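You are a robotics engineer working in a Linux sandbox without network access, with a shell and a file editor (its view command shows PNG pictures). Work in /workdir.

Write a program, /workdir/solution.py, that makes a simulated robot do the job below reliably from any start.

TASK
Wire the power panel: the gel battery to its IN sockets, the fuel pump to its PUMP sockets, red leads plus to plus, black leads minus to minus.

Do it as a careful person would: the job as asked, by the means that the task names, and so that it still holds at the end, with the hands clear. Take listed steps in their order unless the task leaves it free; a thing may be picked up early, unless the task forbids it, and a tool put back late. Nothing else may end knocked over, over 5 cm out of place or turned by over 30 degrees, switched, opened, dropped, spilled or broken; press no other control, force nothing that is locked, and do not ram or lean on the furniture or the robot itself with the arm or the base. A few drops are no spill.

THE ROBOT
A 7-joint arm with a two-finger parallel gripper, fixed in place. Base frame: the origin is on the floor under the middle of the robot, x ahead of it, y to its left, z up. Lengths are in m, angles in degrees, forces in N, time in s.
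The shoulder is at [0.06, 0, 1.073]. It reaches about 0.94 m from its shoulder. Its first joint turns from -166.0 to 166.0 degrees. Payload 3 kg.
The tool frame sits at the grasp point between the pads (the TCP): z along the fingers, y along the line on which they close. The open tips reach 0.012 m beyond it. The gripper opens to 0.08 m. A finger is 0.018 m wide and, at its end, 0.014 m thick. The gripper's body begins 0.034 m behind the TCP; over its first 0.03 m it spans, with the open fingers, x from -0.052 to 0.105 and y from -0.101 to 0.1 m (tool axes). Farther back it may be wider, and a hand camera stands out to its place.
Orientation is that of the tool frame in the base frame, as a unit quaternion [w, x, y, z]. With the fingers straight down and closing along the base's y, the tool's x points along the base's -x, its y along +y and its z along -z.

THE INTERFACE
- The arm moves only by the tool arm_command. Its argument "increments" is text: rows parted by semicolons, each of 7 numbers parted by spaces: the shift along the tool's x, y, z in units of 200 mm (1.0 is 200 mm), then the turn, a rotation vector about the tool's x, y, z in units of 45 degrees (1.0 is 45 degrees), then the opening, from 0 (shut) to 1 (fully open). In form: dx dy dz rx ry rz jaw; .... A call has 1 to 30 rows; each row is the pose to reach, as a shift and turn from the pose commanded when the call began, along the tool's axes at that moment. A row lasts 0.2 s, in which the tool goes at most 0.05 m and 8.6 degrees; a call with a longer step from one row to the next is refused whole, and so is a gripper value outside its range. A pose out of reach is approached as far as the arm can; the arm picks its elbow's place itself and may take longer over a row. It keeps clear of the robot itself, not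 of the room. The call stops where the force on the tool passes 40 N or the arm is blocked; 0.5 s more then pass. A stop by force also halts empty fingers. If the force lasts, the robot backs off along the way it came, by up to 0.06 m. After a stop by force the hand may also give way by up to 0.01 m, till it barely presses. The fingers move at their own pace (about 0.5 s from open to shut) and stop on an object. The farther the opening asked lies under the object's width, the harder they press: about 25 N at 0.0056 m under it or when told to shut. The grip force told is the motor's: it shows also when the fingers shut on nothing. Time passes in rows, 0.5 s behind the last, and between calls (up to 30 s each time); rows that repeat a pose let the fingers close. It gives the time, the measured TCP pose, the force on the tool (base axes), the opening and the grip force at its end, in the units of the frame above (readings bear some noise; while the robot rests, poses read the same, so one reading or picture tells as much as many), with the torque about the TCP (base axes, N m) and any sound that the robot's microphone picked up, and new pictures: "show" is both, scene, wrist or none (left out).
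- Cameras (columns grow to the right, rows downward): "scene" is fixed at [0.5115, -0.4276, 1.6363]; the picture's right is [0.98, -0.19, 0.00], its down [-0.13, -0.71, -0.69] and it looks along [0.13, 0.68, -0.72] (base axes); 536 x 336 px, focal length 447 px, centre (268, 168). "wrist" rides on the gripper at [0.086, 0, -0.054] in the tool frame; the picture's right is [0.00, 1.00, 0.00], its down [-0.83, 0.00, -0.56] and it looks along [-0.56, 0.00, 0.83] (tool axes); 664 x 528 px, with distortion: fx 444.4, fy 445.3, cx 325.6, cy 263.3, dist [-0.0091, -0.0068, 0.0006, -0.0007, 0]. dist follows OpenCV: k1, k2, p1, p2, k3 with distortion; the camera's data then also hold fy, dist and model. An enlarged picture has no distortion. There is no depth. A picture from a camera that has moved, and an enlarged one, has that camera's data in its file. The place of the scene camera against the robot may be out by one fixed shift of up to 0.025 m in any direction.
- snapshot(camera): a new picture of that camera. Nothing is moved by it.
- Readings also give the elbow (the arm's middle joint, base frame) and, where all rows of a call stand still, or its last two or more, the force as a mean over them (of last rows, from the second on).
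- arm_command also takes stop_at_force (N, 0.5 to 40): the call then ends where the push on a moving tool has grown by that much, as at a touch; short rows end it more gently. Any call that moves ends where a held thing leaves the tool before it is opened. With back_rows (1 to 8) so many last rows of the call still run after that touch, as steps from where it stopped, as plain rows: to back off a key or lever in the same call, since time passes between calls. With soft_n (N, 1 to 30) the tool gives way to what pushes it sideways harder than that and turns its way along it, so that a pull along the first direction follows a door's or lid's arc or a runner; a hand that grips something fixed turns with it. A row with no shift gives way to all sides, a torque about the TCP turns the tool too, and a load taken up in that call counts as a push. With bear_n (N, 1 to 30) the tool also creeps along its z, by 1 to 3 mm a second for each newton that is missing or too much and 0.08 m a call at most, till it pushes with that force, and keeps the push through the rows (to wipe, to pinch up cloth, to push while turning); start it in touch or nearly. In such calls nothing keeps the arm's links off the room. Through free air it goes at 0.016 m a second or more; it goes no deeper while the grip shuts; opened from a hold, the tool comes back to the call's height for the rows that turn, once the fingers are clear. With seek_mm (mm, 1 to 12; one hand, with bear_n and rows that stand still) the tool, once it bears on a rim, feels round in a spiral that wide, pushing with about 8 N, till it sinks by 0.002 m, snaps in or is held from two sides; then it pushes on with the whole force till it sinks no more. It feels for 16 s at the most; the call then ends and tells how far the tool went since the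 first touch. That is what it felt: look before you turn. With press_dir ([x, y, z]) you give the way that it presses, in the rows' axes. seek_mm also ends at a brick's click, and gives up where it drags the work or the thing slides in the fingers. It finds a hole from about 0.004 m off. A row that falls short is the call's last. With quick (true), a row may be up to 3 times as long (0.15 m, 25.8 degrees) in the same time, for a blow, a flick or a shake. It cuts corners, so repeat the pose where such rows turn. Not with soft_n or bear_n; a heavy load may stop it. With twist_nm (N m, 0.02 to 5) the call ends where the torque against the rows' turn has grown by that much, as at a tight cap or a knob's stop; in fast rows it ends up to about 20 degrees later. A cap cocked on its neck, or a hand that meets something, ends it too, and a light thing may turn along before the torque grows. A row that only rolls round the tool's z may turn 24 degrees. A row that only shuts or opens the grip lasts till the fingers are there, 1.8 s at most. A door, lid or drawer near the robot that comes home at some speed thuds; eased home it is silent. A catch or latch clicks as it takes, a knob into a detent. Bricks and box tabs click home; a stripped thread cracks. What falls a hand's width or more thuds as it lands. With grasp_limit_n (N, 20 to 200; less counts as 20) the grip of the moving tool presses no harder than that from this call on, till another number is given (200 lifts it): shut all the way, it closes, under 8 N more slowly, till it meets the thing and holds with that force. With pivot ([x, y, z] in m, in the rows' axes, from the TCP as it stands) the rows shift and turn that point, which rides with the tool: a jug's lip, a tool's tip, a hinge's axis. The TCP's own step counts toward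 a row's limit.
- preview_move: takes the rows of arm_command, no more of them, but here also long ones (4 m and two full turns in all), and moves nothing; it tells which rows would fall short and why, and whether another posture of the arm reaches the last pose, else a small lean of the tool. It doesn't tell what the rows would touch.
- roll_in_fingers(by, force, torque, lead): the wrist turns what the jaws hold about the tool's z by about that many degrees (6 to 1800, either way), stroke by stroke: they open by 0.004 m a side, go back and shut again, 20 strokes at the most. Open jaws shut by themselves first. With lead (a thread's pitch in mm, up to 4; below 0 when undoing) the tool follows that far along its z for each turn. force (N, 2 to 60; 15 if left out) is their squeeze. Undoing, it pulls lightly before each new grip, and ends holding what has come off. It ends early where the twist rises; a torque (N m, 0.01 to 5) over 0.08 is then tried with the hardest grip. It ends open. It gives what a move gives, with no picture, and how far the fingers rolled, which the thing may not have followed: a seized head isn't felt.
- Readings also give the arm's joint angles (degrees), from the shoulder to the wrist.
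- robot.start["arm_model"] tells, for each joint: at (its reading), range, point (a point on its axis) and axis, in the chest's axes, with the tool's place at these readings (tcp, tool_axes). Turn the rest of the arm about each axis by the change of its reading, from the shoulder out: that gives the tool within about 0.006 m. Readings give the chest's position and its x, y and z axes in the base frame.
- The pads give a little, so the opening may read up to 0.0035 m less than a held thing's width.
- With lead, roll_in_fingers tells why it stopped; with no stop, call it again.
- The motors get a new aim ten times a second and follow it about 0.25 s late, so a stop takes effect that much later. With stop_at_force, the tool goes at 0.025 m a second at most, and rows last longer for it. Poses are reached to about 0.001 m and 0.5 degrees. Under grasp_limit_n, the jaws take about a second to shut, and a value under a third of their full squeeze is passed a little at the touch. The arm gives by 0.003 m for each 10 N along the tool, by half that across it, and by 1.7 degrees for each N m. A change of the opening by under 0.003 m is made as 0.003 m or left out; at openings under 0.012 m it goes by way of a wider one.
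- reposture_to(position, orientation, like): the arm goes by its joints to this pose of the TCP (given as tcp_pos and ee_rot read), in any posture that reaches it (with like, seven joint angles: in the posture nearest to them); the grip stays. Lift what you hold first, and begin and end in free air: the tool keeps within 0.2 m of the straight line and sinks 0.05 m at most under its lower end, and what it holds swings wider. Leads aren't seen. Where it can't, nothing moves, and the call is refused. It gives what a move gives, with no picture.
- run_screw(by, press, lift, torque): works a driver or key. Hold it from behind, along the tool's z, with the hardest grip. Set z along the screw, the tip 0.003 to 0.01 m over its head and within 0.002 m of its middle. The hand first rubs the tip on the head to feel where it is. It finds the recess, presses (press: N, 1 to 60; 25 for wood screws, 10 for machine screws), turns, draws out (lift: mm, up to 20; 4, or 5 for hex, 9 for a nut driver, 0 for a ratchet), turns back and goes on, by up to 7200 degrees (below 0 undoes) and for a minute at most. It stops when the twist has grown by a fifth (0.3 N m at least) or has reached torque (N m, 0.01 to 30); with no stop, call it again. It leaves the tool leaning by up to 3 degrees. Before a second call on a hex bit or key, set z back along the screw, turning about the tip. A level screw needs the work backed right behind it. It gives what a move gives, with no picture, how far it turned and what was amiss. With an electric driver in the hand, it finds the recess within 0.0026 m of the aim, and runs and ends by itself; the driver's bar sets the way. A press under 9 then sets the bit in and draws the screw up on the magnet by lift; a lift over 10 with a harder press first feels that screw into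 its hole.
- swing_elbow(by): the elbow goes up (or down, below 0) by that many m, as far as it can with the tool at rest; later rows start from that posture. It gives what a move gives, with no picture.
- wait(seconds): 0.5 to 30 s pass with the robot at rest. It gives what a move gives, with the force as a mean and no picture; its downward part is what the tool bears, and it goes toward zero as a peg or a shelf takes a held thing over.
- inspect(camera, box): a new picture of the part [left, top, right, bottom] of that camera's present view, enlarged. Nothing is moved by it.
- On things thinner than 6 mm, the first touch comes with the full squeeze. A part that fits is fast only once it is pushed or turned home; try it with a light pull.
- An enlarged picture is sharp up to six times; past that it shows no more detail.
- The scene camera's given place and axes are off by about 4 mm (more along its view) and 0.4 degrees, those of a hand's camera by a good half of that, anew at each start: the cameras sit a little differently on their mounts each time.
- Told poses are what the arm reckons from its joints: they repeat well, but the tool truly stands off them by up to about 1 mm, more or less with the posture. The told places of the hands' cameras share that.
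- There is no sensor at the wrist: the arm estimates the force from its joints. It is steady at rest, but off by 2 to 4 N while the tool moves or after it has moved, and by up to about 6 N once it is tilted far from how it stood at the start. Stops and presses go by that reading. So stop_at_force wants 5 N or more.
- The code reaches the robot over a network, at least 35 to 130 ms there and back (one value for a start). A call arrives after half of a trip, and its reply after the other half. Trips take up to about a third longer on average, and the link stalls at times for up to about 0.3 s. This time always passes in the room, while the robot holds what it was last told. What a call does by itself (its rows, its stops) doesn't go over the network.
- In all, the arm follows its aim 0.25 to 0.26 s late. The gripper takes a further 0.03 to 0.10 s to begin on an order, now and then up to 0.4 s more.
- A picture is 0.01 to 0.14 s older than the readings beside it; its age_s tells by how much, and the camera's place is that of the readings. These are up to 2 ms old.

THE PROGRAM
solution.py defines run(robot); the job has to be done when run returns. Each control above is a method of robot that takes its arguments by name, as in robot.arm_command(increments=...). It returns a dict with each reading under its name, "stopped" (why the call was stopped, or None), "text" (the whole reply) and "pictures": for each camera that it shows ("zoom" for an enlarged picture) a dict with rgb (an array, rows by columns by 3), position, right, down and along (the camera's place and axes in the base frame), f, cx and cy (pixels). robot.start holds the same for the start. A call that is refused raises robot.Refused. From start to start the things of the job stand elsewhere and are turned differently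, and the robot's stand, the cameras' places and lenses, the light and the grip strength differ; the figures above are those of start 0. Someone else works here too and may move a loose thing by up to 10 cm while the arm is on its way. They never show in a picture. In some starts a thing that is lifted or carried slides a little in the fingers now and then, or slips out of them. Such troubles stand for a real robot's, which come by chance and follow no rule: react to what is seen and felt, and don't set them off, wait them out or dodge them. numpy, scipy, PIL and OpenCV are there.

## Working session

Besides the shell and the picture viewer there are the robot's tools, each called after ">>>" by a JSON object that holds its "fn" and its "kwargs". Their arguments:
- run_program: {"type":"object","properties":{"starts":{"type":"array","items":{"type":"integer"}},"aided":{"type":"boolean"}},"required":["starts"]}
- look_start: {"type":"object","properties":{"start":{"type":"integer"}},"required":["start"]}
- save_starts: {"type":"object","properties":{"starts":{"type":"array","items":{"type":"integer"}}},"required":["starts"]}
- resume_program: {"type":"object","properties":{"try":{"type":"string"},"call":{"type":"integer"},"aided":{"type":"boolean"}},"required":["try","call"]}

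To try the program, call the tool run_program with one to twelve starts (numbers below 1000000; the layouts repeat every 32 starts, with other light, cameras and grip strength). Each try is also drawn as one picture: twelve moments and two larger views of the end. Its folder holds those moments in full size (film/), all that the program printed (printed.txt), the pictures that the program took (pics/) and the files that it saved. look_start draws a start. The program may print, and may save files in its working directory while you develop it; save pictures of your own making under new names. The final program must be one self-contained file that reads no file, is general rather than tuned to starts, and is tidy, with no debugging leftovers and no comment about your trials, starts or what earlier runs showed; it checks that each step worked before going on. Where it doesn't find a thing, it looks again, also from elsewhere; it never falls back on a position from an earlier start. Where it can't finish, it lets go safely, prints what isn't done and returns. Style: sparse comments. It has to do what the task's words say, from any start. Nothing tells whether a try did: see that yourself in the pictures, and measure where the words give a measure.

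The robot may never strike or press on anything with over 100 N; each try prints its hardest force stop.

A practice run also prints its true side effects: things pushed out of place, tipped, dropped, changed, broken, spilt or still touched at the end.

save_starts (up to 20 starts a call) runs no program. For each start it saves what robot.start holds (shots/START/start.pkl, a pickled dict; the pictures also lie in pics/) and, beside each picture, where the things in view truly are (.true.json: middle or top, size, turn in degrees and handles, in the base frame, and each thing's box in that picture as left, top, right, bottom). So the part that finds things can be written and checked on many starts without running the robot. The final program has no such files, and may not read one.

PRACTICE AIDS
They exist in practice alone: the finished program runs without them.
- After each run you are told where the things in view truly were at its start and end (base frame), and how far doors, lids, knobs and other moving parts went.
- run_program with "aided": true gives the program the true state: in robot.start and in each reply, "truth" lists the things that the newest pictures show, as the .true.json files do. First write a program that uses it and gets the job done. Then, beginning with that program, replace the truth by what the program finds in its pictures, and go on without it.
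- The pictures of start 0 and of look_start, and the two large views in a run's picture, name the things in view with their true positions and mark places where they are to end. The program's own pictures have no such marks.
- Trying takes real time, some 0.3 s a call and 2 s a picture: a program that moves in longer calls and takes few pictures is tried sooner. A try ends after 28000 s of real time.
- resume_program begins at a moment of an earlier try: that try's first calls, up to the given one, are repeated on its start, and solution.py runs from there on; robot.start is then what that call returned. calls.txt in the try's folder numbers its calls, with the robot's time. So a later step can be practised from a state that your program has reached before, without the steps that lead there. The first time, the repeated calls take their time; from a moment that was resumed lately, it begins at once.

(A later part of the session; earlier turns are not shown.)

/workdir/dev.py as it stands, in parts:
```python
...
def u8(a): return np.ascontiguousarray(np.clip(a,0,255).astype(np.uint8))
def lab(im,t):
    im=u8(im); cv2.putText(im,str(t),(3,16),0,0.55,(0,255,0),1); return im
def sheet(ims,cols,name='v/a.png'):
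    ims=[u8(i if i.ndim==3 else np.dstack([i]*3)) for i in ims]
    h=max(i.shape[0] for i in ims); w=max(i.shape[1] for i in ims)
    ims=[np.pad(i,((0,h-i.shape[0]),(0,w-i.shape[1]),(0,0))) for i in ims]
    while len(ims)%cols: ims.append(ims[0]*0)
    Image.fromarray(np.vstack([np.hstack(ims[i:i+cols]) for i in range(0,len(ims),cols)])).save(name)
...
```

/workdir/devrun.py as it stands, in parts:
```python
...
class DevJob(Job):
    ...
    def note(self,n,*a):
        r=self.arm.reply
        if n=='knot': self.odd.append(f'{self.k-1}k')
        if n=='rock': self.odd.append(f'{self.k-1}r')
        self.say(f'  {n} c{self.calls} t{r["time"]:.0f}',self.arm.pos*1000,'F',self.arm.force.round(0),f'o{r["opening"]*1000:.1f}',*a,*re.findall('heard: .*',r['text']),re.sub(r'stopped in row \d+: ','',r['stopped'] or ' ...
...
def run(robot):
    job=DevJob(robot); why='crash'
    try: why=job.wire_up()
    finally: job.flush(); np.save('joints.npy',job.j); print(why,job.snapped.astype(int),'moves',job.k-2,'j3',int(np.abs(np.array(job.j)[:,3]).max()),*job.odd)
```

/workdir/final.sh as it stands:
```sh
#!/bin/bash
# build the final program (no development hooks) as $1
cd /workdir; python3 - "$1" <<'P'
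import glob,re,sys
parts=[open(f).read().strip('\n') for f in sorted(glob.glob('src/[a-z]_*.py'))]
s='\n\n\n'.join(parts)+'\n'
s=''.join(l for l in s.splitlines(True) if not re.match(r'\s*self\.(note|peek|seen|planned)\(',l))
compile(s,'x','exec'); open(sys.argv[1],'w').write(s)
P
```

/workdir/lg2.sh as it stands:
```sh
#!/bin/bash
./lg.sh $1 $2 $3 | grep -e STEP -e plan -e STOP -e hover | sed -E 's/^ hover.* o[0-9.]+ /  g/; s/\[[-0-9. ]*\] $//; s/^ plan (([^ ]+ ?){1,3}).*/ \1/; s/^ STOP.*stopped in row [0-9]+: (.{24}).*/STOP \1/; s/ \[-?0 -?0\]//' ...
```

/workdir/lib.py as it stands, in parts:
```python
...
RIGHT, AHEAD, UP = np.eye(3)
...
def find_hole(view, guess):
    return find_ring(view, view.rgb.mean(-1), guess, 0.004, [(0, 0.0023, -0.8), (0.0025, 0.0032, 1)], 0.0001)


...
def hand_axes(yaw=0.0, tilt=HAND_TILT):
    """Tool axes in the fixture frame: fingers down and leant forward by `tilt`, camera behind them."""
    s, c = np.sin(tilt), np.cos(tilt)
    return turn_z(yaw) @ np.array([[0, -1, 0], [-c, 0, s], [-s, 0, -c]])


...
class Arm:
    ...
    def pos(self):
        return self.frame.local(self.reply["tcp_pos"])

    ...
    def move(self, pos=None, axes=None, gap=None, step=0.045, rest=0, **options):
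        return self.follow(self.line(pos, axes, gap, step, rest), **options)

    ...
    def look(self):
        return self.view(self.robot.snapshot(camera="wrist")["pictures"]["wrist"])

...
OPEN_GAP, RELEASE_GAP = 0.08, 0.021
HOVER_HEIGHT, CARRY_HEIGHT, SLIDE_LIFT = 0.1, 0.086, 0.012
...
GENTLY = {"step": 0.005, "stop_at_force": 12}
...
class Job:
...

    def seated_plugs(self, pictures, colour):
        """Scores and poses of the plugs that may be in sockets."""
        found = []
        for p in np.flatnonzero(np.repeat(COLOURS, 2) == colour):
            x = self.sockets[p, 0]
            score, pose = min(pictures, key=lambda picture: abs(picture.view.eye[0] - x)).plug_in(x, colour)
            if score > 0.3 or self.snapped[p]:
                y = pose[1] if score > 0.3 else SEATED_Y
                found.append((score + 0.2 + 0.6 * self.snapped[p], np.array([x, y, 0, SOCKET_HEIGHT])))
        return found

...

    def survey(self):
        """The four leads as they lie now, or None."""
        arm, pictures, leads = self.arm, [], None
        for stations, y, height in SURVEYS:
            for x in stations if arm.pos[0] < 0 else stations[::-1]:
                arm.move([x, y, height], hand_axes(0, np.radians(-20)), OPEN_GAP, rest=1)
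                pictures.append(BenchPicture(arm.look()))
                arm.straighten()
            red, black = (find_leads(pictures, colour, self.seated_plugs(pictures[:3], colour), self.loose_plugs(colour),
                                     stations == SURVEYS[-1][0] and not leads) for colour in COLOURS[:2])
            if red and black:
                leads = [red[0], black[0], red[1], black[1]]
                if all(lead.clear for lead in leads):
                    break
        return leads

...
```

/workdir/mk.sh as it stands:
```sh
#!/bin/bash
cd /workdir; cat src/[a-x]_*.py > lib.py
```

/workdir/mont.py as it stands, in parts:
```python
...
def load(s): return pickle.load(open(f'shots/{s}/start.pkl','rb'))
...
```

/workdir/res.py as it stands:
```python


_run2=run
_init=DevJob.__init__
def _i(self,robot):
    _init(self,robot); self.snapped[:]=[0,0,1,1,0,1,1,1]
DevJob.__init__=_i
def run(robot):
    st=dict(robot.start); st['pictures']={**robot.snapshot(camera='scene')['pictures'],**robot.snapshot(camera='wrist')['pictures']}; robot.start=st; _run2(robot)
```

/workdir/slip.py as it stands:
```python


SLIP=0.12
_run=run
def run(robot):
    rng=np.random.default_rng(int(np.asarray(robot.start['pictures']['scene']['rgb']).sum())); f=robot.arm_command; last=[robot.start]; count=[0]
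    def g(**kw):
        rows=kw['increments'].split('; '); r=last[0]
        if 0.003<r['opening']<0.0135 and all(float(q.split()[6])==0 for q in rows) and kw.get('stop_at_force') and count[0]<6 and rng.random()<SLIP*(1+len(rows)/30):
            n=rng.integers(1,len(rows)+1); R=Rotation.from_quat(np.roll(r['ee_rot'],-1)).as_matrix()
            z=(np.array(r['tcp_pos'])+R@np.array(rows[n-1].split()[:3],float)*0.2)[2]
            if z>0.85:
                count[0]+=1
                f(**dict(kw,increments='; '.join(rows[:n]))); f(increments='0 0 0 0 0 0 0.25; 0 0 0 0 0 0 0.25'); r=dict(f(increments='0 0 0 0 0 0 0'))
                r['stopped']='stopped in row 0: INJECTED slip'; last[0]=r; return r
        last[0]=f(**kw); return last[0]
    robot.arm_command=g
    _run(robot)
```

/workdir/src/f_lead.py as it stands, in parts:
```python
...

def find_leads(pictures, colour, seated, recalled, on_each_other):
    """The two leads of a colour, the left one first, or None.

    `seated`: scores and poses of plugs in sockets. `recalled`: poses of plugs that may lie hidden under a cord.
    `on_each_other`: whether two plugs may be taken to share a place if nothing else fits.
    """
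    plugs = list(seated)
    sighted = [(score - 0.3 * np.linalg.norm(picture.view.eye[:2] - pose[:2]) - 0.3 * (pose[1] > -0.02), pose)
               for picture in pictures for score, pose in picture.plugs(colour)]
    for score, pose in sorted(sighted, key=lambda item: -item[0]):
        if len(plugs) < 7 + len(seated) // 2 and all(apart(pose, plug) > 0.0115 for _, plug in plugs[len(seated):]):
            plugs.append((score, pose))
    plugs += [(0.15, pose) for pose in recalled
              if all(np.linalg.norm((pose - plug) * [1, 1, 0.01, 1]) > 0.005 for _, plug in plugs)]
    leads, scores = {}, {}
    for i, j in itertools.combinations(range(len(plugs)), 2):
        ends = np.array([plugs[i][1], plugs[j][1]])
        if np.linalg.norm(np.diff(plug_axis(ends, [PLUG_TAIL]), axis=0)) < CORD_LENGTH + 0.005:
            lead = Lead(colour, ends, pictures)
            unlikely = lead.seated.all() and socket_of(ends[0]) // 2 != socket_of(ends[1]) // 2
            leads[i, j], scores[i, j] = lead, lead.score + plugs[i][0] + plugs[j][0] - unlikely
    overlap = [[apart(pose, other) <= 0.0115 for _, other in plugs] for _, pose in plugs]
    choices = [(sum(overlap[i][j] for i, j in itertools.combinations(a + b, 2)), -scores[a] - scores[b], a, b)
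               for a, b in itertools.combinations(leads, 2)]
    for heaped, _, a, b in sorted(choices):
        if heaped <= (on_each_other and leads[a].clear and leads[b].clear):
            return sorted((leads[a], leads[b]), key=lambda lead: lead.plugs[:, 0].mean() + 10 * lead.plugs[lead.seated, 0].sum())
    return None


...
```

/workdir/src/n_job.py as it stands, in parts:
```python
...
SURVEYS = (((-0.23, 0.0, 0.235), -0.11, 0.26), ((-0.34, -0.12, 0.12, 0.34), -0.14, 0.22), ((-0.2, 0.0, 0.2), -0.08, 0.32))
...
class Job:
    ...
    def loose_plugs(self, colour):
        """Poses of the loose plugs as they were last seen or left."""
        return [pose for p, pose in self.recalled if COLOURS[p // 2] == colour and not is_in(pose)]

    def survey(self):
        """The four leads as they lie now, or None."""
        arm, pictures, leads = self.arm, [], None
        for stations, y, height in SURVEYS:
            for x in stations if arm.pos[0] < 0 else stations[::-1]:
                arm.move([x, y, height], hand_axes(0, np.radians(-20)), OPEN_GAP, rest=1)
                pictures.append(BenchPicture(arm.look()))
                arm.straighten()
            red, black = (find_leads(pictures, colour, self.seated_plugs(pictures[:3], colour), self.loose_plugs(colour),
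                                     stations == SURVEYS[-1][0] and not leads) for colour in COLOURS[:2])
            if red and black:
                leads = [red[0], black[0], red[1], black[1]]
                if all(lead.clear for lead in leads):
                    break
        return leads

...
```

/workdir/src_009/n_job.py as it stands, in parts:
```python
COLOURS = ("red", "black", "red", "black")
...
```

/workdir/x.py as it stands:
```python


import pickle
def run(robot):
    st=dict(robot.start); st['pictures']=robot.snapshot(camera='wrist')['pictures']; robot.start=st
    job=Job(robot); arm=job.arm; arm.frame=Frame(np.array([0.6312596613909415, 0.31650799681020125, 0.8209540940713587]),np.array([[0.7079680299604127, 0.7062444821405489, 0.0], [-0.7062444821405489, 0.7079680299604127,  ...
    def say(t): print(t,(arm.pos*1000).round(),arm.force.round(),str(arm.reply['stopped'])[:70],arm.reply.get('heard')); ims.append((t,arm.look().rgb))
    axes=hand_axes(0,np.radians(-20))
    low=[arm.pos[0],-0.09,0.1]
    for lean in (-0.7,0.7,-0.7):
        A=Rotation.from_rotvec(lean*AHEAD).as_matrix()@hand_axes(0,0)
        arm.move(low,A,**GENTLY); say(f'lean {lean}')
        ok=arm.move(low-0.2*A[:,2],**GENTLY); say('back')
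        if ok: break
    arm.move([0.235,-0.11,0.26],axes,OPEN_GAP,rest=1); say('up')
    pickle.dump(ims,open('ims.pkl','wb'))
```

>>> {"fn": "resume_program", "kwargs": {"try": "032_start6166", "call": 776}}

```text
start 6166: the program ran to its end; ended at 1351 s after 18 calls; force stops 1, the hardest at 60 N; side effects: none; picture: runs/035_start6166/film.png
truly, at the start (base frame, m): red lead middle [0.328, 0.389, 0.822]; red plug middle [0.343, 0.486, 0.826], turned -48.0 degrees; red plug middle [0.427, 0.395, 0.826], turned -48.0 degrees; black lead middle [0.484, 0.232, 0.822]; black plug middle [0.476, 0.33, 0.826], turned -34.0 degrees; black plug middle [0.578, 0.261, 0.826], turned -34.0 degrees; red lead middle [0.607, 0.119, 0.822]; red plug middle [0.616, 0.217, 0.826], turned -44.0 degrees; red plug middle [0.705, 0.131, 0.826], turned -44.0 degrees; black lead middle [0.745, -0.017, 0.822]; black plug middle [0.751, 0.081, 0.826], turned -42.0 degrees; black plug middle [0.843, -0.002, 0.826], turned -42.0 degrees
truly, at the end (base frame, m): red lead middle [0.681, 0.165, 0.858]; red plug middle [0.695, 0.246, 0.868], turned -45.0 degrees; red plug middle [0.79, 0.15, 0.868], turned -45.0 degrees; black lead middle [0.719, 0.126, 0.886]; black plug middle [0.718, 0.22, 0.868], turned -47.0 degrees; black plug middle [0.814, 0.126, 0.868], turned -45.0 degrees; shop rag middle [0.94, 0.28, 0.823], its own corners [[0.796, 0.276, 0.823], [0.939, 0.139, 0.823], [1.077, 0.283, 0.824], [0.934, 0.419, 0.823]], 100% lying open
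truly, parts that move: bench scale tare button slides from 0 (shut) to 2 (open) mm: -0 at the start, -0 to -0 on the way, -0 at the end
lean -0.7 [157. -89. 102.] [ 4.  2. -4.] None None
back [152. -88. 107.] [ 5.  2. -9.] stopped in row 4: the force on the tool changed by as much as was aske None
lean 0.7 [151. -92. 104.] [ 0. -3. -2.] None None
back [256. -91. 224.] [ 1. -3.  0.] None None
lean -0.7 [153. -90. 100.] [ 2. -1.  0.] None None
back [ 24. -90. 253.] [ 1. -0. -0.] None None
up [ 235. -110.  261.] [ 0. -2.  0.] None None
```

```bash
cd /workdir && python3 -c "
from dev import *
I=pickle.load(open('runs/035_start6166/ims.pkl','rb'))
sheet([lab(cv2.resize(u8(i)[::-1,::-1],(300,238)),t) for t,i in I],5)"
```

```text
(no output)
```

View /workdir/v/a.png

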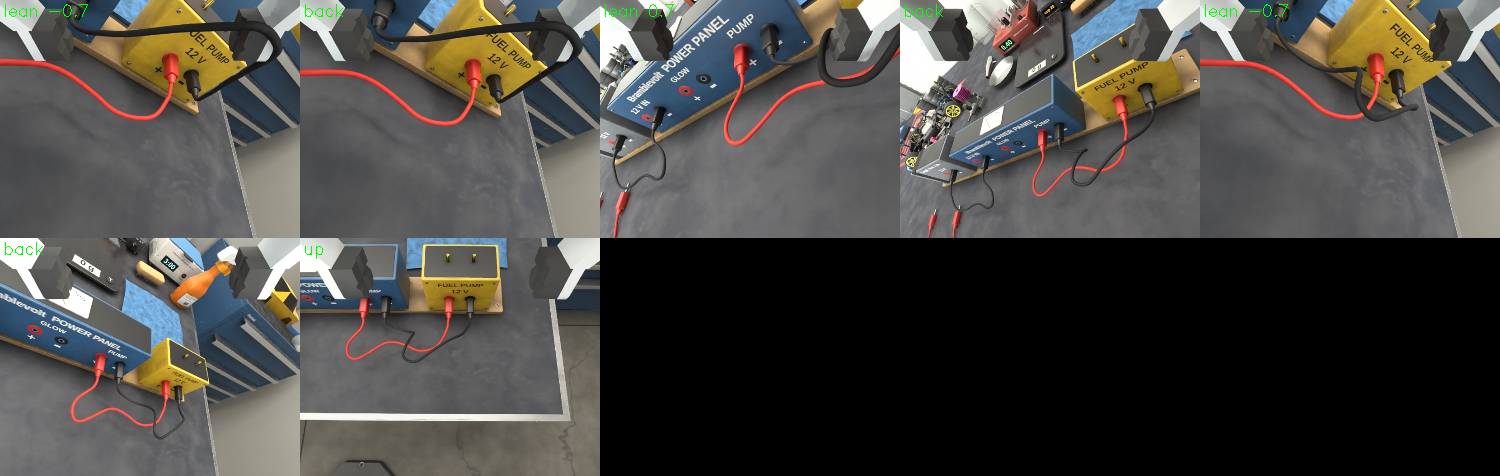

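```bash
cd /workdir && grep -h "STOP" runs/02[0-8]_start*/log.txt runs/03[02]*/log.txt | grep -v -e INJECTED -e "changed by as much" | sed -E 's/.*stopped in row [0-9]+: //' | cut -c1-50 | sed -E 's/[0-9]+ N/N/' | sort | uniq -c; python3 - <<'E'
s=open('src/n_job.py').read()
def rep(a,b):
    global s
    assert s.count(a)==1,a
    s=s.replace(a,b)
rep('''    def seated_plugs(self, pictures, colour):
''','''    def shows_hole(self, p):
        """Look from close by whether a socket is empty."""
        arm = self.arm
        pose = arm.pos, arm.axes
        arm.move(self.sockets[p] + [0, -0.1, 0.06], hand_axes(), rest=1)
        hole = find_hole(arm.look(), self.sockets[p])
        self.note("hole", p, hole)
        arm.move(*pose)
        return hole is not None

    def seated_plugs(self, pictures, colour):
''')
rep('''            if score > 0.3 or self.snapped[p]:
''','''            if self.snapped[p] and score < 0.15 and self.shows_hole(p):
                self.snapped[p] = False
            if score > 0.3 or self.snapped[p]:
''')
rep('''    def survey(self):
''','''    def slip_out_of_loop(self):
        """Free a finger that a cord is looped round: slacken it, lean the hand to either side and draw it back."""
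        arm = self.arm
        low = np.array([arm.pos[0], -0.09, HOVER_HEIGHT])
        for lean in (0.7, -0.7):
            axes = Rotation.from_rotvec(lean * AHEAD).as_matrix() @ hand_axes(0, 0)
            arm.move(low, axes, **GENTLY)
            if arm.move(low - 0.15 * axes[:, 2], **GENTLY):
                break

    def survey(self):
''')
rep('''                arm.move([x, y, height], hand_axes(0, np.radians(-20)), OPEN_GAP, rest=1)
''','''                viewpoint = [x, y, height], hand_axes(0, np.radians(-20)), OPEN_GAP
                if not arm.move(*viewpoint, rest=1) and arm.reply["stopped"]:
                    self.slip_out_of_loop()
                    arm.move(*viewpoint, rest=1)
''')
open('src/n_job.py','w').write(s)
E
./mk.sh; sed -i 's/\[0,0,1,1,0,1,1,1\]/[0,0,1,1,1,1,1,1]/' res.py; cat lib.py devrun.py res.py > solution.py; sed -n 789,797p runs/032_start6166/calls.txt
```

```text
      8 the force on the tool passed its limit at N (th
      2 the held thing left the tool; the commanded pose i
789 1329.2 s arm_command
790 1329.3 s snapshot
791 1334.3 s arm_command
792 1334.4 s snapshot
793 1336.2 s arm_command
794 1336.6 s snapshot
795 1338.4 s arm_command
796 1338.5 s snapshot
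797 1343.5 s arm_command
```

>>> {"fn": "resume_program", "kwargs": {"try": "032_start6166", "call": 793}}

```text
start 6166: the program ran to its end; ended at 1598 s after 149 calls; force stops 7, the hardest at 60 N; side effects: none; picture: runs/036_start6166/film.png
truly, at the start (base frame, m): red lead middle [0.328, 0.389, 0.822]; red plug middle [0.343, 0.486, 0.826], turned -48.0 degrees; red plug middle [0.427, 0.395, 0.826], turned -48.0 degrees; black lead middle [0.484, 0.232, 0.822]; black plug middle [0.476, 0.33, 0.826], turned -34.0 degrees; black plug middle [0.578, 0.261, 0.826], turned -34.0 degrees; red lead middle [0.607, 0.119, 0.822]; red plug middle [0.616, 0.217, 0.826], turned -44.0 degrees; red plug middle [0.705, 0.131, 0.826], turned -44.0 degrees; black lead middle [0.745, -0.017, 0.822]; black plug middle [0.751, 0.081, 0.826], turned -42.0 degrees; black plug middle [0.843, -0.002, 0.826], turned -42.0 degrees
truly, at the end (base frame, m): red lead middle [0.462, 0.37, 0.86]; red plug middle [0.472, 0.468, 0.868], turned -45.0 degrees; red plug middle [0.561, 0.38, 0.868], turned -45.0 degrees; black lead middle [0.503, 0.337, 0.854]; black plug middle [0.496, 0.444, 0.868], turned -44.0 degrees; black plug middle [0.585, 0.356, 0.868], turned -45.0 degrees; red lead middle [0.688, 0.164, 0.854]; red plug middle [0.695, 0.246, 0.868], turned -45.0 degrees; red plug middle [0.79, 0.15, 0.868], turned -45.0 degrees; black lead middle [0.71, 0.122, 0.888]; black plug middle [0.719, 0.222, 0.868], turned -45.0 degrees; black plug middle [0.815, 0.126, 0.868], turned -45.0 degrees
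truly, parts that move: bench scale tare button slides from 0 (shut) to 2 (open) mm: -0 at the start, -0 to -0 on the way, -0 at the end
None [1 1 1 1 1 1 1 1] moves 5 j3 35 plan5
```

```bash
cd /workdir && python3 - <<'E'
s=open('x.py').read()
s=s[:s.index("    def say(t)")].replace("job=Job(robot)","job=DevJob(robot)")+'''    job.snapped[:]=[0,0,1,1,1,1,1,1]; L=job.survey(); print([(l.seated,round(l.score,2)) for l in L],job.snapped); print(open('log.txt').read()[:1500])
'''
open('x.py','w').write(s)
E
cat lib.py devrun.py x.py > solution.py
```

```text
(no output)
```

>>> {"fn": "resume_program", "kwargs": {"try": "032_start6166", "call": 776}}

```text
start 6166: the program ran to its end; ended at 1335 s after 11 calls; force stops 2, the hardest at 60 N; side effects: none; picture: runs/037_start6166/film.png
truly, at the start (base frame, m): red lead middle [0.328, 0.389, 0.822]; red plug middle [0.343, 0.486, 0.826], turned -48.0 degrees; red plug middle [0.427, 0.395, 0.826], turned -48.0 degrees; black lead middle [0.484, 0.232, 0.822]; black plug middle [0.476, 0.33, 0.826], turned -34.0 degrees; black plug middle [0.578, 0.261, 0.826], turned -34.0 degrees; red lead middle [0.607, 0.119, 0.822]; red plug middle [0.616, 0.217, 0.826], turned -44.0 degrees; red plug middle [0.705, 0.131, 0.826], turned -44.0 degrees; black lead middle [0.745, -0.017, 0.822]; black plug middle [0.751, 0.081, 0.826], turned -42.0 degrees; black plug middle [0.843, -0.002, 0.826], turned -42.0 degrees
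truly, at the end (base frame, m): red lead middle [0.328, 0.389, 0.822]; red plug middle [0.343, 0.486, 0.826], turned -48.0 degrees; red plug middle [0.427, 0.395, 0.826], turned -48.0 degrees; black lead middle [0.504, 0.337, 0.854]; black plug middle [0.496, 0.444, 0.868], turned -44.0 degrees; black plug middle [0.585, 0.356, 0.868], turned -45.0 degrees; red lead middle [0.681, 0.165, 0.858]; red plug middle [0.695, 0.246, 0.868], turned -45.0 degrees; red plug middle [0.79, 0.15, 0.868], turned -45.0 degrees; black lead middle [0.722, 0.123, 0.885]; black plug middle [0.718, 0.22, 0.868], turned -47.0 degrees; black plug middle [0.814, 0.126, 0.868], turned -45.0 degrees; nitro engine middle [0.628, 0.648, 0.865], turned -65.0 degrees
truly, parts that move: bench scale tare button slides from 0 (shut) to 2 (open) mm: -0 at the start, -0 to -0 on the way, -0 at the end
[(array([False, False]), 0.99), (array([ True,  True]), 0.9), (array([ True,  True]), 0.89), (array([ True,  True]), 0.51)] [False False  True  True  True  True  True  True]
  STOP 1 [152.6 -70.9 148.9] [ -7.2   2.  -10.6] o79.2 stopped in row 3: the force on the tool passed its limit at 45 N (the readings are from after the stop); the c
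  SWING [38.7, 41.2, -45.9, 67.0, 13.9, 96.2, -47.9] [16.8, 34.0, -10.4, 67.2, -6.0, 95.3, -37.4] None 2.0 [ 0. -0. -0.]
```

```bash
cd /workdir && rm -rf src_037 && cp -r src src_037 && ./mk.sh && (cat lib.py devrun.py slip.py; echo "MOST_MOVES=60") > solution.py
```

```text
(no output)
```

>>> {"fn": "run_program", "kwargs": {"starts": [7168,7170,7173,7176,7179,7182,7185,7188,7191,7194,7197,7199]}}

```text
start 7168: the program ran to its end; ended at 711 s after 433 calls; force stops 0; side effects: none; picture: runs/038_start7168/film.png
truly, at the start (base frame, m): red lead middle [0.328, 0.375, 0.822]; red plug middle [0.369, 0.465, 0.826], turned -63.0 degrees; red plug middle [0.425, 0.355, 0.826], turned -63.0 degrees; black lead middle [0.492, 0.216, 0.824]; black plug middle [0.497, 0.315, 0.826], turned -42.0 degrees; black plug middle [0.59, 0.232, 0.826], turned -42.0 degrees; red lead middle [0.573, 0.175, 0.822]; red plug middle [0.586, 0.273, 0.826], turned -46.0 degrees; red plug middle [0.672, 0.183, 0.826], turned -46.0 degrees; black lead middle [0.747, -0.057, 0.822]; black plug middle [0.755, 0.042, 0.826], turned -43.0 degrees; black plug middle [0.845, -0.043, 0.826], turned -43.0 degrees
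truly, at the end (base frame, m): red lead middle [0.498, 0.334, 0.863]; red plug middle [0.507, 0.433, 0.868], turned -45.0 degrees; red plug middle [0.596, 0.345, 0.868], turned -45.0 degrees; black lead middle [0.522, 0.311, 0.86]; black plug middle [0.532, 0.409, 0.868], turned -45.0 degrees; black plug middle [0.62, 0.321, 0.868], turned -45.0 degrees; red lead middle [0.725, 0.109, 0.859]; red plug middle [0.73, 0.21, 0.868], turned -45.0 degrees; red plug middle [0.826, 0.115, 0.868], turned -45.0 degrees; black lead middle [0.749, 0.085, 0.862]; black plug middle [0.754, 0.186, 0.868], turned -45.0 degrees; black plug middle [0.85, 0.091, 0.868], turned -45.0 degrees
truly, parts that move: bench scale tare button slides from 0 (shut) to 2 (open) mm: -0 at the start, -0 to -0 on the way, -0 at the end
None [1 1 1 1 1 1 1 1] moves 22 j3 52 plan14 0stop 5stop 6stop 7stop 8stop 13stop

start 7170: the program ran to its end; ended at 615 s after 377 calls; force stops 0; side effects: none; picture: runs/038_start7170/film.png
truly, at the start (base frame, m): red lead middle [0.35, 0.422, 0.822]; red plug middle [0.403, 0.505, 0.826], turned -71.0 degrees; red plug middle [0.443, 0.388, 0.826], turned -71.0 degrees; black lead middle [0.506, 0.299, 0.822]; black plug middle [0.526, 0.396, 0.826], turned -50.0 degrees; black plug middle [0.605, 0.3, 0.826], turned -50.0 degrees; red lead middle [0.624, 0.163, 0.822]; red plug middle [0.645, 0.26, 0.826], turned -52.0 degrees; red plug middle [0.722, 0.163, 0.826], turned -52.0 degrees; black lead middle [0.793, 0.035, 0.822]; black plug middle [0.782, 0.133, 0.826], turned -33.0 degrees; black plug middle [0.887, 0.066, 0.826], turned -33.0 degrees
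truly, at the end (base frame, m): red lead middle [0.498, 0.405, 0.861]; red plug middle [0.508, 0.503, 0.868], turned -45.0 degrees; red plug middle [0.596, 0.415, 0.868], turned -45.0 degrees; black lead middle [0.522, 0.381, 0.859]; black plug middle [0.532, 0.479, 0.868], turned -45.0 degrees; black plug middle [0.62, 0.391, 0.868], turned -45.0 degrees; red lead middle [0.722, 0.179, 0.86]; red plug middle [0.73, 0.281, 0.868], turned -45.0 degrees; red plug middle [0.826, 0.185, 0.868], turned -45.0 degrees; black lead middle [0.751, 0.156, 0.86]; black plug middle [0.754, 0.257, 0.868], turned -45.0 degrees; black plug middle [0.85, 0.161, 0.868], turned -45.0 degrees
truly, parts that move: bench scale tare button slides from 0 (shut) to 2 (open) mm: -0 at the start, -0 to -0 on the way, -0 at the end
None [1 1 1 1 1 1 1 1] moves 18 j3 48 plan10 0stop 1stop 5stop 6stop 9stop 10stop 11r 11r 11r 11r 11r 11nosnap

start 7173: the program ran to its end; ended at 690 s after 432 calls; force stops 0; side effects: none; picture: runs/038_start7173/film.png
truly, at the start (base frame, m): red lead middle [0.282, 0.456, 0.822]; red plug middle [0.299, 0.553, 0.826], turned -49.0 degrees; red plug middle [0.38, 0.459, 0.826], turned -49.0 degrees; black lead middle [0.395, 0.298, 0.822]; black plug middle [0.398, 0.397, 0.826], turned -41.0 degrees; black plug middle [0.492, 0.316, 0.826], turned -41.0 degrees; red lead middle [0.436, 0.272, 0.824]; red plug middle [0.457, 0.368, 0.826], turned -52.0 degrees; red plug middle [0.534, 0.271, 0.826], turned -52.0 degrees; black lead middle [0.543, 0.104, 0.819]; black plug middle [0.574, 0.198, 0.826], turned -57.0 degrees; black plug middle [0.642, 0.094, 0.826], turned -57.0 degrees
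truly, at the end (base frame, m): red lead middle [0.392, 0.443, 0.859]; red plug middle [0.402, 0.539, 0.868], turned -45.0 degrees; red plug middle [0.49, 0.45, 0.868], turned -45.0 degrees; black lead middle [0.415, 0.413, 0.86]; black plug middle [0.426, 0.515, 0.868], turned -45.0 degrees; black plug middle [0.514, 0.426, 0.868], turned -45.0 degrees; red lead middle [0.619, 0.215, 0.859]; red plug middle [0.624, 0.316, 0.868], turned -45.0 degrees; red plug middle [0.72, 0.221, 0.868], turned -45.0 degrees; black lead middle [0.642, 0.191, 0.861]; black plug middle [0.648, 0.292, 0.868], turned -45.0 degrees; black plug middle [0.744, 0.197, 0.868], turned -45.0 degrees
truly, parts that move: bench scale tare button slides from 0 (shut) to 2 (open) mm: -0 at the start, -0 to -0 on the way, -0 at the end
None [1 1 1 1 1 1 1 1] moves 22 j3 47 plan12 1stop 4stop 5stop 6stop 8stop 10stop 14stop 16stop 17stop

start 7176: the program ran to its end; ended at 1361 s after 752 calls; force stops 0; side effects: none; picture: runs/038_start7176/film.png
truly, at the start (base frame, m): red lead middle [0.396, 0.27, 0.823]; red plug middle [0.408, 0.368, 0.826], turned -46.0 degrees; red plug middle [0.494, 0.279, 0.826], turned -46.0 degrees; black lead middle [0.456, 0.255, 0.822]; black plug middle [0.49, 0.347, 0.826], turned -59.0 degrees; black plug middle [0.554, 0.241, 0.826], turned -59.0 degrees; red lead middle [0.598, 0.16, 0.822]; red plug middle [0.618, 0.257, 0.826], turned -50.0 degrees; red plug middle [0.697, 0.161, 0.826], turned -50.0 degrees; black lead middle [0.769, -0.015, 0.822]; black plug middle [0.778, 0.083, 0.826], turned -44.0 degrees; black plug middle [0.868, -0.003, 0.826], turned -44.0 degrees
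truly, at the end (base frame, m): red lead middle [0.503, 0.332, 0.853]; red plug middle [0.508, 0.433, 0.868], turned -45.0 degrees; red plug middle [0.596, 0.344, 0.868], turned -45.0 degrees; black lead middle [0.523, 0.311, 0.854]; black plug middle [0.532, 0.409, 0.868], turned -45.0 degrees; black plug middle [0.62, 0.32, 0.868], turned -45.0 degrees; red lead middle [0.732, 0.109, 0.852]; red plug middle [0.73, 0.21, 0.868], turned -24.0 degrees; red plug middle [0.826, 0.114, 0.868], turned -45.0 degrees; black lead middle [0.753, 0.084, 0.85]; black plug middle [0.754, 0.186, 0.868], turned -45.0 degrees; black plug middle [0.85, 0.09, 0.868], turned -45.0 degrees
truly, parts that move: bench scale tare button slides from 0 (shut) to 2 (open) mm: -0 at the start, -0 to -0 on the way, -0 at the end
None [1 1 1 1 1 1 1 1] moves 41 j3 105 plan11 1stop 2stop 13stop 14stop 15stop 16k 17k 18k 18stop 23stop 25stop 26k 27k 28k 29k 30k

start 7179: the program ran to its end; ended at 696 s after 416 calls; force stops 0; side effects: none; picture: runs/038_start7179/film.png
truly, at the start (base frame, m): red lead middle [0.375, 0.486, 0.822]; red plug middle [0.34, 0.579, 0.826], turned -18.0 degrees; red plug middle [0.458, 0.539, 0.826], turned -18.0 degrees; black lead middle [0.574, 0.294, 0.824]; black plug middle [0.584, 0.392, 0.826], turned -44.0 degrees; black plug middle [0.672, 0.306, 0.826], turned -45.0 degrees; red lead middle [0.613, 0.261, 0.824]; red plug middle [0.613, 0.361, 0.826], turned -37.0 degrees; red plug middle [0.707, 0.281, 0.826], turned -38.0 degrees; black lead middle [0.71, 0.118, 0.822]; black plug middle [0.74, 0.212, 0.826], turned -56.0 degrees; black plug middle [0.809, 0.109, 0.826], turned -56.0 degrees
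truly, at the end (base frame, m): red lead middle [0.5, 0.476, 0.859]; red plug middle [0.508, 0.574, 0.868], turned -45.0 degrees; red plug middle [0.596, 0.486, 0.868], turned -45.0 degrees; black lead middle [0.519, 0.451, 0.86]; black plug middle [0.532, 0.55, 0.868], turned -45.0 degrees; black plug middle [0.62, 0.462, 0.868], turned -45.0 degrees; red lead middle [0.725, 0.25, 0.859]; red plug middle [0.73, 0.351, 0.868], turned -45.0 degrees; red plug middle [0.826, 0.256, 0.868], turned -45.0 degrees; black lead middle [0.751, 0.224, 0.862]; black plug middle [0.754, 0.327, 0.868], turned -45.0 degrees; black plug middle [0.85, 0.232, 0.868], turned -45.0 degrees
truly, parts that move: bench scale tare button slides from 0 (shut) to 2 (open) mm: -0 at the start, -0 to -0 on the way, -0 at the end
None [1 1 1 1 1 1 1 1] moves 21 j3 34 plan16 2stop 3stop 5stop 6stop 10stop 15stop 16stop

start 7182: the program ran to its end; ended at 547 s after 347 calls; force stops 0; side effects: none; picture: runs/038_start7182/film.png
truly, at the start (base frame, m): red lead middle [0.458, 0.342, 0.822]; red plug middle [0.435, 0.438, 0.826], turned -25.0 degrees; red plug middle [0.547, 0.385, 0.826], turned -25.0 degrees; black lead middle [0.564, 0.245, 0.823]; black plug middle [0.626, 0.322, 0.826], turned -78.0 degrees; black plug middle [0.652, 0.2, 0.826], turned -77.0 degrees; red lead middle [0.645, 0.177, 0.822]; red plug middle [0.677, 0.271, 0.826], turned -57.0 degrees; red plug middle [0.743, 0.167, 0.826], turned -57.0 degrees; black lead middle [0.668, 0.123, 0.824]; black plug middle [0.725, 0.214, 0.826], turned -76.0 degrees; black plug middle [0.754, 0.093, 0.826], turned -76.0 degrees
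truly, at the end (base frame, m): red lead middle [0.498, 0.405, 0.859]; red plug middle [0.507, 0.504, 0.868], turned -45.0 degrees; red plug middle [0.596, 0.415, 0.868], turned -45.0 degrees; black lead middle [0.521, 0.381, 0.861]; black plug middle [0.532, 0.48, 0.868], turned -45.0 degrees; black plug middle [0.62, 0.391, 0.868], turned -45.0 degrees; red lead middle [0.725, 0.18, 0.86]; red plug middle [0.73, 0.281, 0.868], turned -45.0 degrees; red plug middle [0.826, 0.185, 0.868], turned -45.0 degrees; black lead middle [0.757, 0.147, 0.862]; black plug middle [0.754, 0.257, 0.868], turned -45.0 degrees; black plug middle [0.85, 0.162, 0.868], turned -45.0 degrees
truly, parts that move: bench scale tare button slides from 0 (shut) to 2 (open) mm: -0 at the start, -0 to -0 on the way, -0 at the end
None [1 1 1 1 1 1 1 1] moves 17 j3 36 plan11 1stop 3stop 7stop 9stop 10stop 12stop

start 7185: the program ran to its end; ended at 589 s after 372 calls; force stops 0; side effects: none; picture: runs/038_start7185/film.png
truly, at the start (base frame, m): red lead middle [0.404, 0.371, 0.822]; red plug middle [0.417, 0.469, 0.826], turned -46.0 degrees; red plug middle [0.503, 0.38, 0.826], turned -46.0 degrees; black lead middle [0.402, 0.308, 0.823]; black plug middle [0.437, 0.401, 0.826], turned -59.0 degrees; black plug middle [0.5, 0.294, 0.826], turned -60.0 degrees; red lead middle [0.548, 0.167, 0.822]; red plug middle [0.578, 0.261, 0.826], turned -57.0 degrees; red plug middle [0.646, 0.158, 0.826], turned -57.0 degrees; black lead middle [0.695, -0.001, 0.822]; black plug middle [0.674, 0.095, 0.826], turned -27.0 degrees; black plug middle [0.785, 0.04, 0.826], turned -26.0 degrees
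truly, at the end (base frame, m): red lead middle [0.427, 0.405, 0.859]; red plug middle [0.437, 0.503, 0.868], turned -45.0 degrees; red plug middle [0.525, 0.415, 0.868], turned -45.0 degrees; black lead middle [0.451, 0.381, 0.861]; black plug middle [0.461, 0.479, 0.868], turned -45.0 degrees; black plug middle [0.549, 0.391, 0.868], turned -45.0 degrees; red lead middle [0.652, 0.186, 0.849]; red plug middle [0.66, 0.281, 0.868], turned -45.0 degrees; red plug middle [0.755, 0.185, 0.868], turned -46.0 degrees; black lead middle [0.678, 0.155, 0.861]; black plug middle [0.684, 0.257, 0.868], turned -45.0 degrees; black plug middle [0.779, 0.161, 0.868], turned -45.0 degrees
truly, parts that move: bench scale tare button slides from 0 (shut) to 2 (open) mm: -0 at the start, -0 to -0 on the way, -0 at the end
None [1 1 1 1 1 1 1 1] moves 18 j3 34 plan11 0stop 5stop 6stop 7stop 10stop 12stop

start 7188: the program ran to its end; ended at 716 s after 417 calls; force stops 0; side effects: none; picture: runs/038_start7188/film.png
truly, at the start (base frame, m): red lead middle [0.43, 0.311, 0.821]; red plug middle [0.443, 0.409, 0.826], turned -47.0 degrees; red plug middle [0.528, 0.319, 0.826], turned -47.0 degrees; black lead middle [0.564, 0.25, 0.823]; black plug middle [0.576, 0.355, 0.826], turned -46.0 degrees; black plug middle [0.662, 0.266, 0.826], turned -46.0 degrees; red lead middle [0.609, 0.203, 0.822]; red plug middle [0.61, 0.301, 0.826], turned -39.0 degrees; red plug middle [0.705, 0.223, 0.826], turned -39.0 degrees; black lead middle [0.789, -0.002, 0.822]; black plug middle [0.767, 0.094, 0.826], turned -26.0 degrees; black plug middle [0.878, 0.039, 0.826], turned -26.0 degrees
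truly, at the end (base frame, m): red lead middle [0.53, 0.372, 0.861]; red plug middle [0.543, 0.468, 0.868], turned -45.0 degrees; red plug middle [0.631, 0.38, 0.868], turned -45.0 degrees; black lead middle [0.558, 0.339, 0.858]; black plug middle [0.567, 0.444, 0.868], turned -45.0 degrees; black plug middle [0.655, 0.356, 0.868], turned -45.0 degrees; red lead middle [0.76, 0.144, 0.861]; red plug middle [0.766, 0.245, 0.868], turned -45.0 degrees; red plug middle [0.861, 0.15, 0.868], turned -45.0 degrees; black lead middle [0.788, 0.119, 0.85]; black plug middle [0.79, 0.221, 0.868], turned -45.0 degrees; black plug middle [0.885, 0.126, 0.868], turned -44.0 degrees
truly, parts that move: bench scale tare button slides from 0 (shut) to 2 (open) mm: -0 at the start, -0 to -0 on the way, -0 at the end
None [1 1 1 1 1 1 1 1] moves 21 j3 26 plan12 0stop 3stop 7stop 11stop 12stop 15stop

start 7191: the program ran to its end; ended at 633 s after 382 calls; force stops 0; side effects: none; picture: runs/038_start7191/film.png
truly, at the start (base frame, m): red lead middle [0.345, 0.461, 0.824]; red plug middle [0.326, 0.558, 0.826], turned -28.0 degrees; red plug middle [0.436, 0.5, 0.826], turned -27.0 degrees; black lead middle [0.423, 0.363, 0.823]; black plug middle [0.472, 0.449, 0.826], turned -67.0 degrees; black plug middle [0.518, 0.334, 0.826], turned -68.0 degrees; red lead middle [0.569, 0.22, 0.822]; red plug middle [0.603, 0.315, 0.826], turned -52.0 degrees; red plug middle [0.658, 0.221, 0.826], turned -49.0 degrees; black lead middle [0.628, 0.159, 0.824]; black plug middle [0.631, 0.255, 0.826], turned -43.0 degrees; black plug middle [0.728, 0.178, 0.826], turned -41.0 degrees
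truly, at the end (base frame, m): red lead middle [0.462, 0.441, 0.86]; red plug middle [0.472, 0.539, 0.868], turned -45.0 degrees; red plug middle [0.561, 0.451, 0.868], turned -45.0 degrees; black lead middle [0.494, 0.416, 0.843]; black plug middle [0.496, 0.515, 0.868], turned -45.0 degrees; black plug middle [0.585, 0.427, 0.868], turned -45.0 degrees; red lead middle [0.687, 0.214, 0.86]; red plug middle [0.695, 0.316, 0.868], turned -45.0 degrees; red plug middle [0.79, 0.221, 0.868], turned -45.0 degrees; black lead middle [0.715, 0.192, 0.86]; black plug middle [0.719, 0.292, 0.868], turned -44.0 degrees; black plug middle [0.814, 0.197, 0.868], turned -45.0 degrees
truly, parts that move: bench scale tare button slides from 0 (shut) to 2 (open) mm: -0 at the start, -0 to -0 on the way, -0 at the end
None [1 1 1 1 1 1 1 1] moves 19 j3 38 plan11 2stop 3stop 7stop 10stop 12stop 14stop

start 7194: the program ran to its end; ended at 524 s after 334 calls; force stops 0; side effects: none; picture: runs/038_start7194/film.png
truly, at the start (base frame, m): red lead middle [0.37, 0.393, 0.822]; red plug middle [0.376, 0.491, 0.826], turned -43.0 degrees; red plug middle [0.468, 0.407, 0.826], turned -43.0 degrees; black lead middle [0.48, 0.282, 0.822]; black plug middle [0.512, 0.375, 0.826], turned -58.0 degrees; black plug middle [0.578, 0.27, 0.826], turned -58.0 degrees; red lead middle [0.604, 0.193, 0.822]; red plug middle [0.656, 0.277, 0.826], turned -69.0 degrees; red plug middle [0.697, 0.16, 0.826], turned -71.0 degrees; black lead middle [0.797, 0.012, 0.822]; black plug middle [0.755, 0.102, 0.826], turned -14.0 degrees; black plug middle [0.876, 0.072, 0.826], turned -14.0 degrees
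truly, at the end (base frame, m): red lead middle [0.497, 0.406, 0.86]; red plug middle [0.508, 0.503, 0.868], turned -45.0 degrees; red plug middle [0.596, 0.415, 0.868], turned -45.0 degrees; black lead middle [0.528, 0.38, 0.857]; black plug middle [0.532, 0.479, 0.868], turned -45.0 degrees; black plug middle [0.62, 0.391, 0.868], turned -45.0 degrees; red lead middle [0.723, 0.179, 0.86]; red plug middle [0.73, 0.281, 0.868], turned -45.0 degrees; red plug middle [0.826, 0.185, 0.868], turned -45.0 degrees; black lead middle [0.75, 0.156, 0.86]; black plug middle [0.754, 0.257, 0.868], turned -45.0 degrees; black plug middle [0.85, 0.161, 0.868], turned -45.0 degrees
truly, parts that move: bench scale tare button slides from 0 (shut) to 2 (open) mm: -0 at the start, -0 to -0 on the way, -0 at the end
None [1 1 1 1 1 1 1 1] moves 16 j3 42 plan11 0stop 2stop 5stop 7stop 9stop 12stop

start 7197: the program ran to its end; ended at 629 s after 376 calls; force stops 0; side effects: none; picture: runs/038_start7197/film.png
truly, at the start (base frame, m): red lead middle [0.35, 0.474, 0.822]; red plug middle [0.331, 0.571, 0.826], turned -28.0 degrees; red plug middle [0.441, 0.512, 0.826], turned -28.0 degrees; black lead middle [0.516, 0.265, 0.823]; black plug middle [0.536, 0.362, 0.826], turned -50.0 degrees; black plug middle [0.615, 0.266, 0.826], turned -50.0 degrees; red lead middle [0.589, 0.232, 0.822]; red plug middle [0.589, 0.33, 0.826], turned -39.0 degrees; red plug middle [0.686, 0.253, 0.826], turned -39.0 degrees; black lead middle [0.754, 0.068, 0.822]; black plug middle [0.738, 0.165, 0.826], turned -29.0 degrees; black plug middle [0.846, 0.104, 0.826], turned -29.0 degrees
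truly, at the end (base frame, m): red lead middle [0.462, 0.441, 0.86]; red plug middle [0.472, 0.539, 0.868], turned -45.0 degrees; red plug middle [0.561, 0.45, 0.868], turned -45.0 degrees; black lead middle [0.513, 0.429, 0.873]; black plug middle [0.496, 0.515, 0.868], turned -45.0 degrees; black plug middle [0.585, 0.426, 0.868], turned -45.0 degrees; red lead middle [0.689, 0.215, 0.862]; red plug middle [0.695, 0.316, 0.868], turned -45.0 degrees; red plug middle [0.791, 0.221, 0.868], turned -45.0 degrees; black lead middle [0.714, 0.191, 0.859]; black plug middle [0.719, 0.292, 0.868], turned -44.0 degrees; black plug middle [0.815, 0.197, 0.868], turned -45.0 degrees
truly, parts that move: bench scale tare button slides from 0 (shut) to 2 (open) mm: -0 at the start, -0 to -0 on the way, -0 at the end
None [1 1 1 1 1 1 1 1] moves 18 j3 40 plan13 6stop 13stop 16r 16r 16r 16r 16r 16nosnap

start 7199: the program ran to its end; ended at 601 s after 375 calls; force stops 0; side effects: none; picture: runs/038_start7199/film.png
truly, at the start (base frame, m): red lead middle [0.335, 0.542, 0.822]; red plug middle [0.332, 0.64, 0.826], turned -37.0 degrees; red plug middle [0.431, 0.566, 0.826], turned -37.0 degrees; black lead middle [0.461, 0.42, 0.822]; black plug middle [0.458, 0.519, 0.826], turned -37.0 degrees; black plug middle [0.557, 0.443, 0.826], turned -37.0 degrees; red lead middle [0.627, 0.28, 0.822]; red plug middle [0.633, 0.378, 0.826], turned -42.0 degrees; red plug middle [0.725, 0.295, 0.826], turned -42.0 degrees; black lead middle [0.732, 0.148, 0.822]; black plug middle [0.786, 0.23, 0.826], turned -72.0 degrees; black plug middle [0.824, 0.112, 0.826], turned -72.0 degrees
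truly, at the end (base frame, m): red lead middle [0.462, 0.511, 0.86]; red plug middle [0.472, 0.61, 0.868], turned -45.0 degrees; red plug middle [0.561, 0.521, 0.868], turned -45.0 degrees; black lead middle [0.498, 0.487, 0.841]; black plug middle [0.496, 0.585, 0.868], turned -45.0 degrees; black plug middle [0.585, 0.497, 0.868], turned -45.0 degrees; red lead middle [0.689, 0.286, 0.859]; red plug middle [0.695, 0.387, 0.868], turned -45.0 degrees; red plug middle [0.791, 0.291, 0.868], turned -45.0 degrees; black lead middle [0.714, 0.261, 0.862]; black plug middle [0.719, 0.363, 0.868], turned -45.0 degrees; black plug middle [0.815, 0.267, 0.868], turned -45.0 degrees
truly, parts that move: bench scale tare button slides from 0 (shut) to 2 (open) mm: -0 at the start, -0 to -0 on the way, -0 at the end
None [1 1 1 1 1 1 1 1] moves 18 j3 35 plan11 1stop 2stop 5stop 10stop 13stop 14stop
```

```bash
cd /workdir && grep -h " hole " runs/038*/log.txt | wc -l; grep -h " hole " runs/038*/log.txt | grep -vc None; python3 - <<'E'
def edit(f,pairs):
    s=open(f).read()
    for a,b in pairs:
        assert s.count(a)==1,a
        s=s.replace(a,b)
    open(f,'w').write(s)
edit('src/f_lead.py',[('''    for heaped, _, a, b in sorted(choices):
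        if heaped <= (on_each_other and leads[a].clear and leads[b].clear):
''','''    for overlaps, _, a, b in sorted(choices):
        if overlaps == 0 or overlaps == 1 and heaped and leads[a].clear and leads[b].clear:
'''),("recalled, on_each_other):","recalled, heaped):"),("`on_each_other`: whether two plugs may be taken to share a place if nothing else fits.","`heaped`: whether two plugs may be taken to lie on each other if nothing else fits.")])
edit('src/n_job.py',[('''            red, black = (find_leads(pictures, colour, self.seated_plugs(pictures[:3], colour), self.loose_plugs(colour),
                                     stations == SURVEYS[-1][0] and not leads) for colour in COLOURS[:2])
''','''            last_resort = leads is None and stations == SURVEYS[-1][0]
            red, black = (find_leads(pictures, colour, self.seated_plugs(pictures[:3], colour), self.loose_plugs(colour), last_resort)
                          for colour in COLOURS[:2])
''')])
E
./mk.sh; ./final.sh solution.py; awk 'length>132{print FILENAME": "FNR": "length}' solution.py; wc -l solution.py; grep -n -e "open(" -e pickle -e "note(" -e "peek(" -e truth -e "print(" solution.py; sed -n '/def shows_hole/,/def holds_plug/p' solution.py
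```

```text
1
0
solution.py: 1220: 134
1437 solution.py
1434:        print("Done: the battery is wired to IN and the fuel pump to PUMP.")
1437:        print(f"Not done: {trouble}. Not plugged in: {', '.join(empty) or 'none known, but the last check failed'}.")
    def shows_hole(self, p):
        """Look from close by whether a socket is empty."""
        arm = self.arm
        pose = arm.pos, arm.axes
        arm.move(self.sockets[p] + [0, -0.1, 0.06], hand_axes(), rest=1)
        hole = find_hole(arm.look(), self.sockets[p])
        arm.move(*pose)
        return hole is not None

    def seated_plugs(self, pictures, colour):
        """Scores and poses of the plugs that may be in sockets."""
        found = []
        for p in np.flatnonzero(np.repeat(COLOURS, 2) == colour):
            x = self.sockets[p, 0]
            score, pose = min(pictures, key=lambda picture: abs(picture.view.eye[0] - x)).plug_in(x, colour)
            if self.snapped[p] and score < 0.15 and self.shows_hole(p):
                self.snapped[p] = False
            if score > 0.3 or self.snapped[p]:
                y = pose[1] if score > 0.3 else SEATED_Y
                found.append((score + 0.2 + 0.6 * self.snapped[p], np.array([x, y, 0, SOCKET_HEIGHT])))
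        return found

    def loose_plugs(self, colour):
        """Poses of the loose plugs as they were last seen or left."""
        return [pose for p, pose in self.recalled if COLOURS[p // 2] == colour and not is_in(pose)]

    def slip_out_of_loop(self):
        """Free a finger that a cord is looped round: slacken it, lean the hand to either side and draw it back."""
        arm = self.arm
        low = np.array([arm.pos[0], -0.09, HOVER_HEIGHT])
        for lean in (0.7, -0.7):
            axes = Rotation.from_rotvec(lean * AHEAD).as_matrix() @ hand_axes(0, 0)
            arm.move(low, axes, **GENTLY)
            if arm.move(low - 0.15 * axes[:, 2], **GENTLY):
                break

    def survey(self):
        """The four leads as they lie now, or None."""
        arm, pictures, leads = self.arm, [], None
        for stations, y, height in SURVEYS:
            for x in stations if arm.pos[0] < 0 else stations[::-1]:
                viewpoint = [x, y, height], hand_axes(0, np.radians(-20)), OPEN_GAP
                if not arm.move(*viewpoint, rest=1) and arm.reply["stopped"]:
                    self.slip_out_of_loop()
                    arm.move(*viewpoint, rest=1)
                pictures.append(BenchPicture(arm.look()))
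                arm.straighten()
            last_resort = leads is None and stations == SURVEYS[-1][0]
            red, black = (find_leads(pictures, colour, self.seated_plugs(pictures[:3], colour), self.loose_plugs(colour), last_resort)
                          for colour in COLOURS[:2])
            if red and black:
                leads = [red[0], black[0], red[1], black[1]]
                if all(lead.clear for lead in leads):
                    break
        return leads

    def holds_plug(self):
```

```bash
cd /workdir && python3 - <<'E'
s=open('src/n_job.py').read()
s=s.replace('''            last_resort = leads is None and stations == SURVEYS[-1][0]
''','''            last_try = leads is None and stations == SURVEYS[-1][0]
''').replace("self.loose_plugs(colour), last_resort)","self.loose_plugs(colour), last_try)")
open('src/n_job.py','w').write(s)
E
./mk.sh; ./final.sh solution.py; awk 'length>132' solution.py; cp solution.py final_039.py; rm -rf src_039; cp -r src src_039; md5sum solution.py
```

```text
616403963f0f3d718fa0881182a6b8b7  solution.py
```

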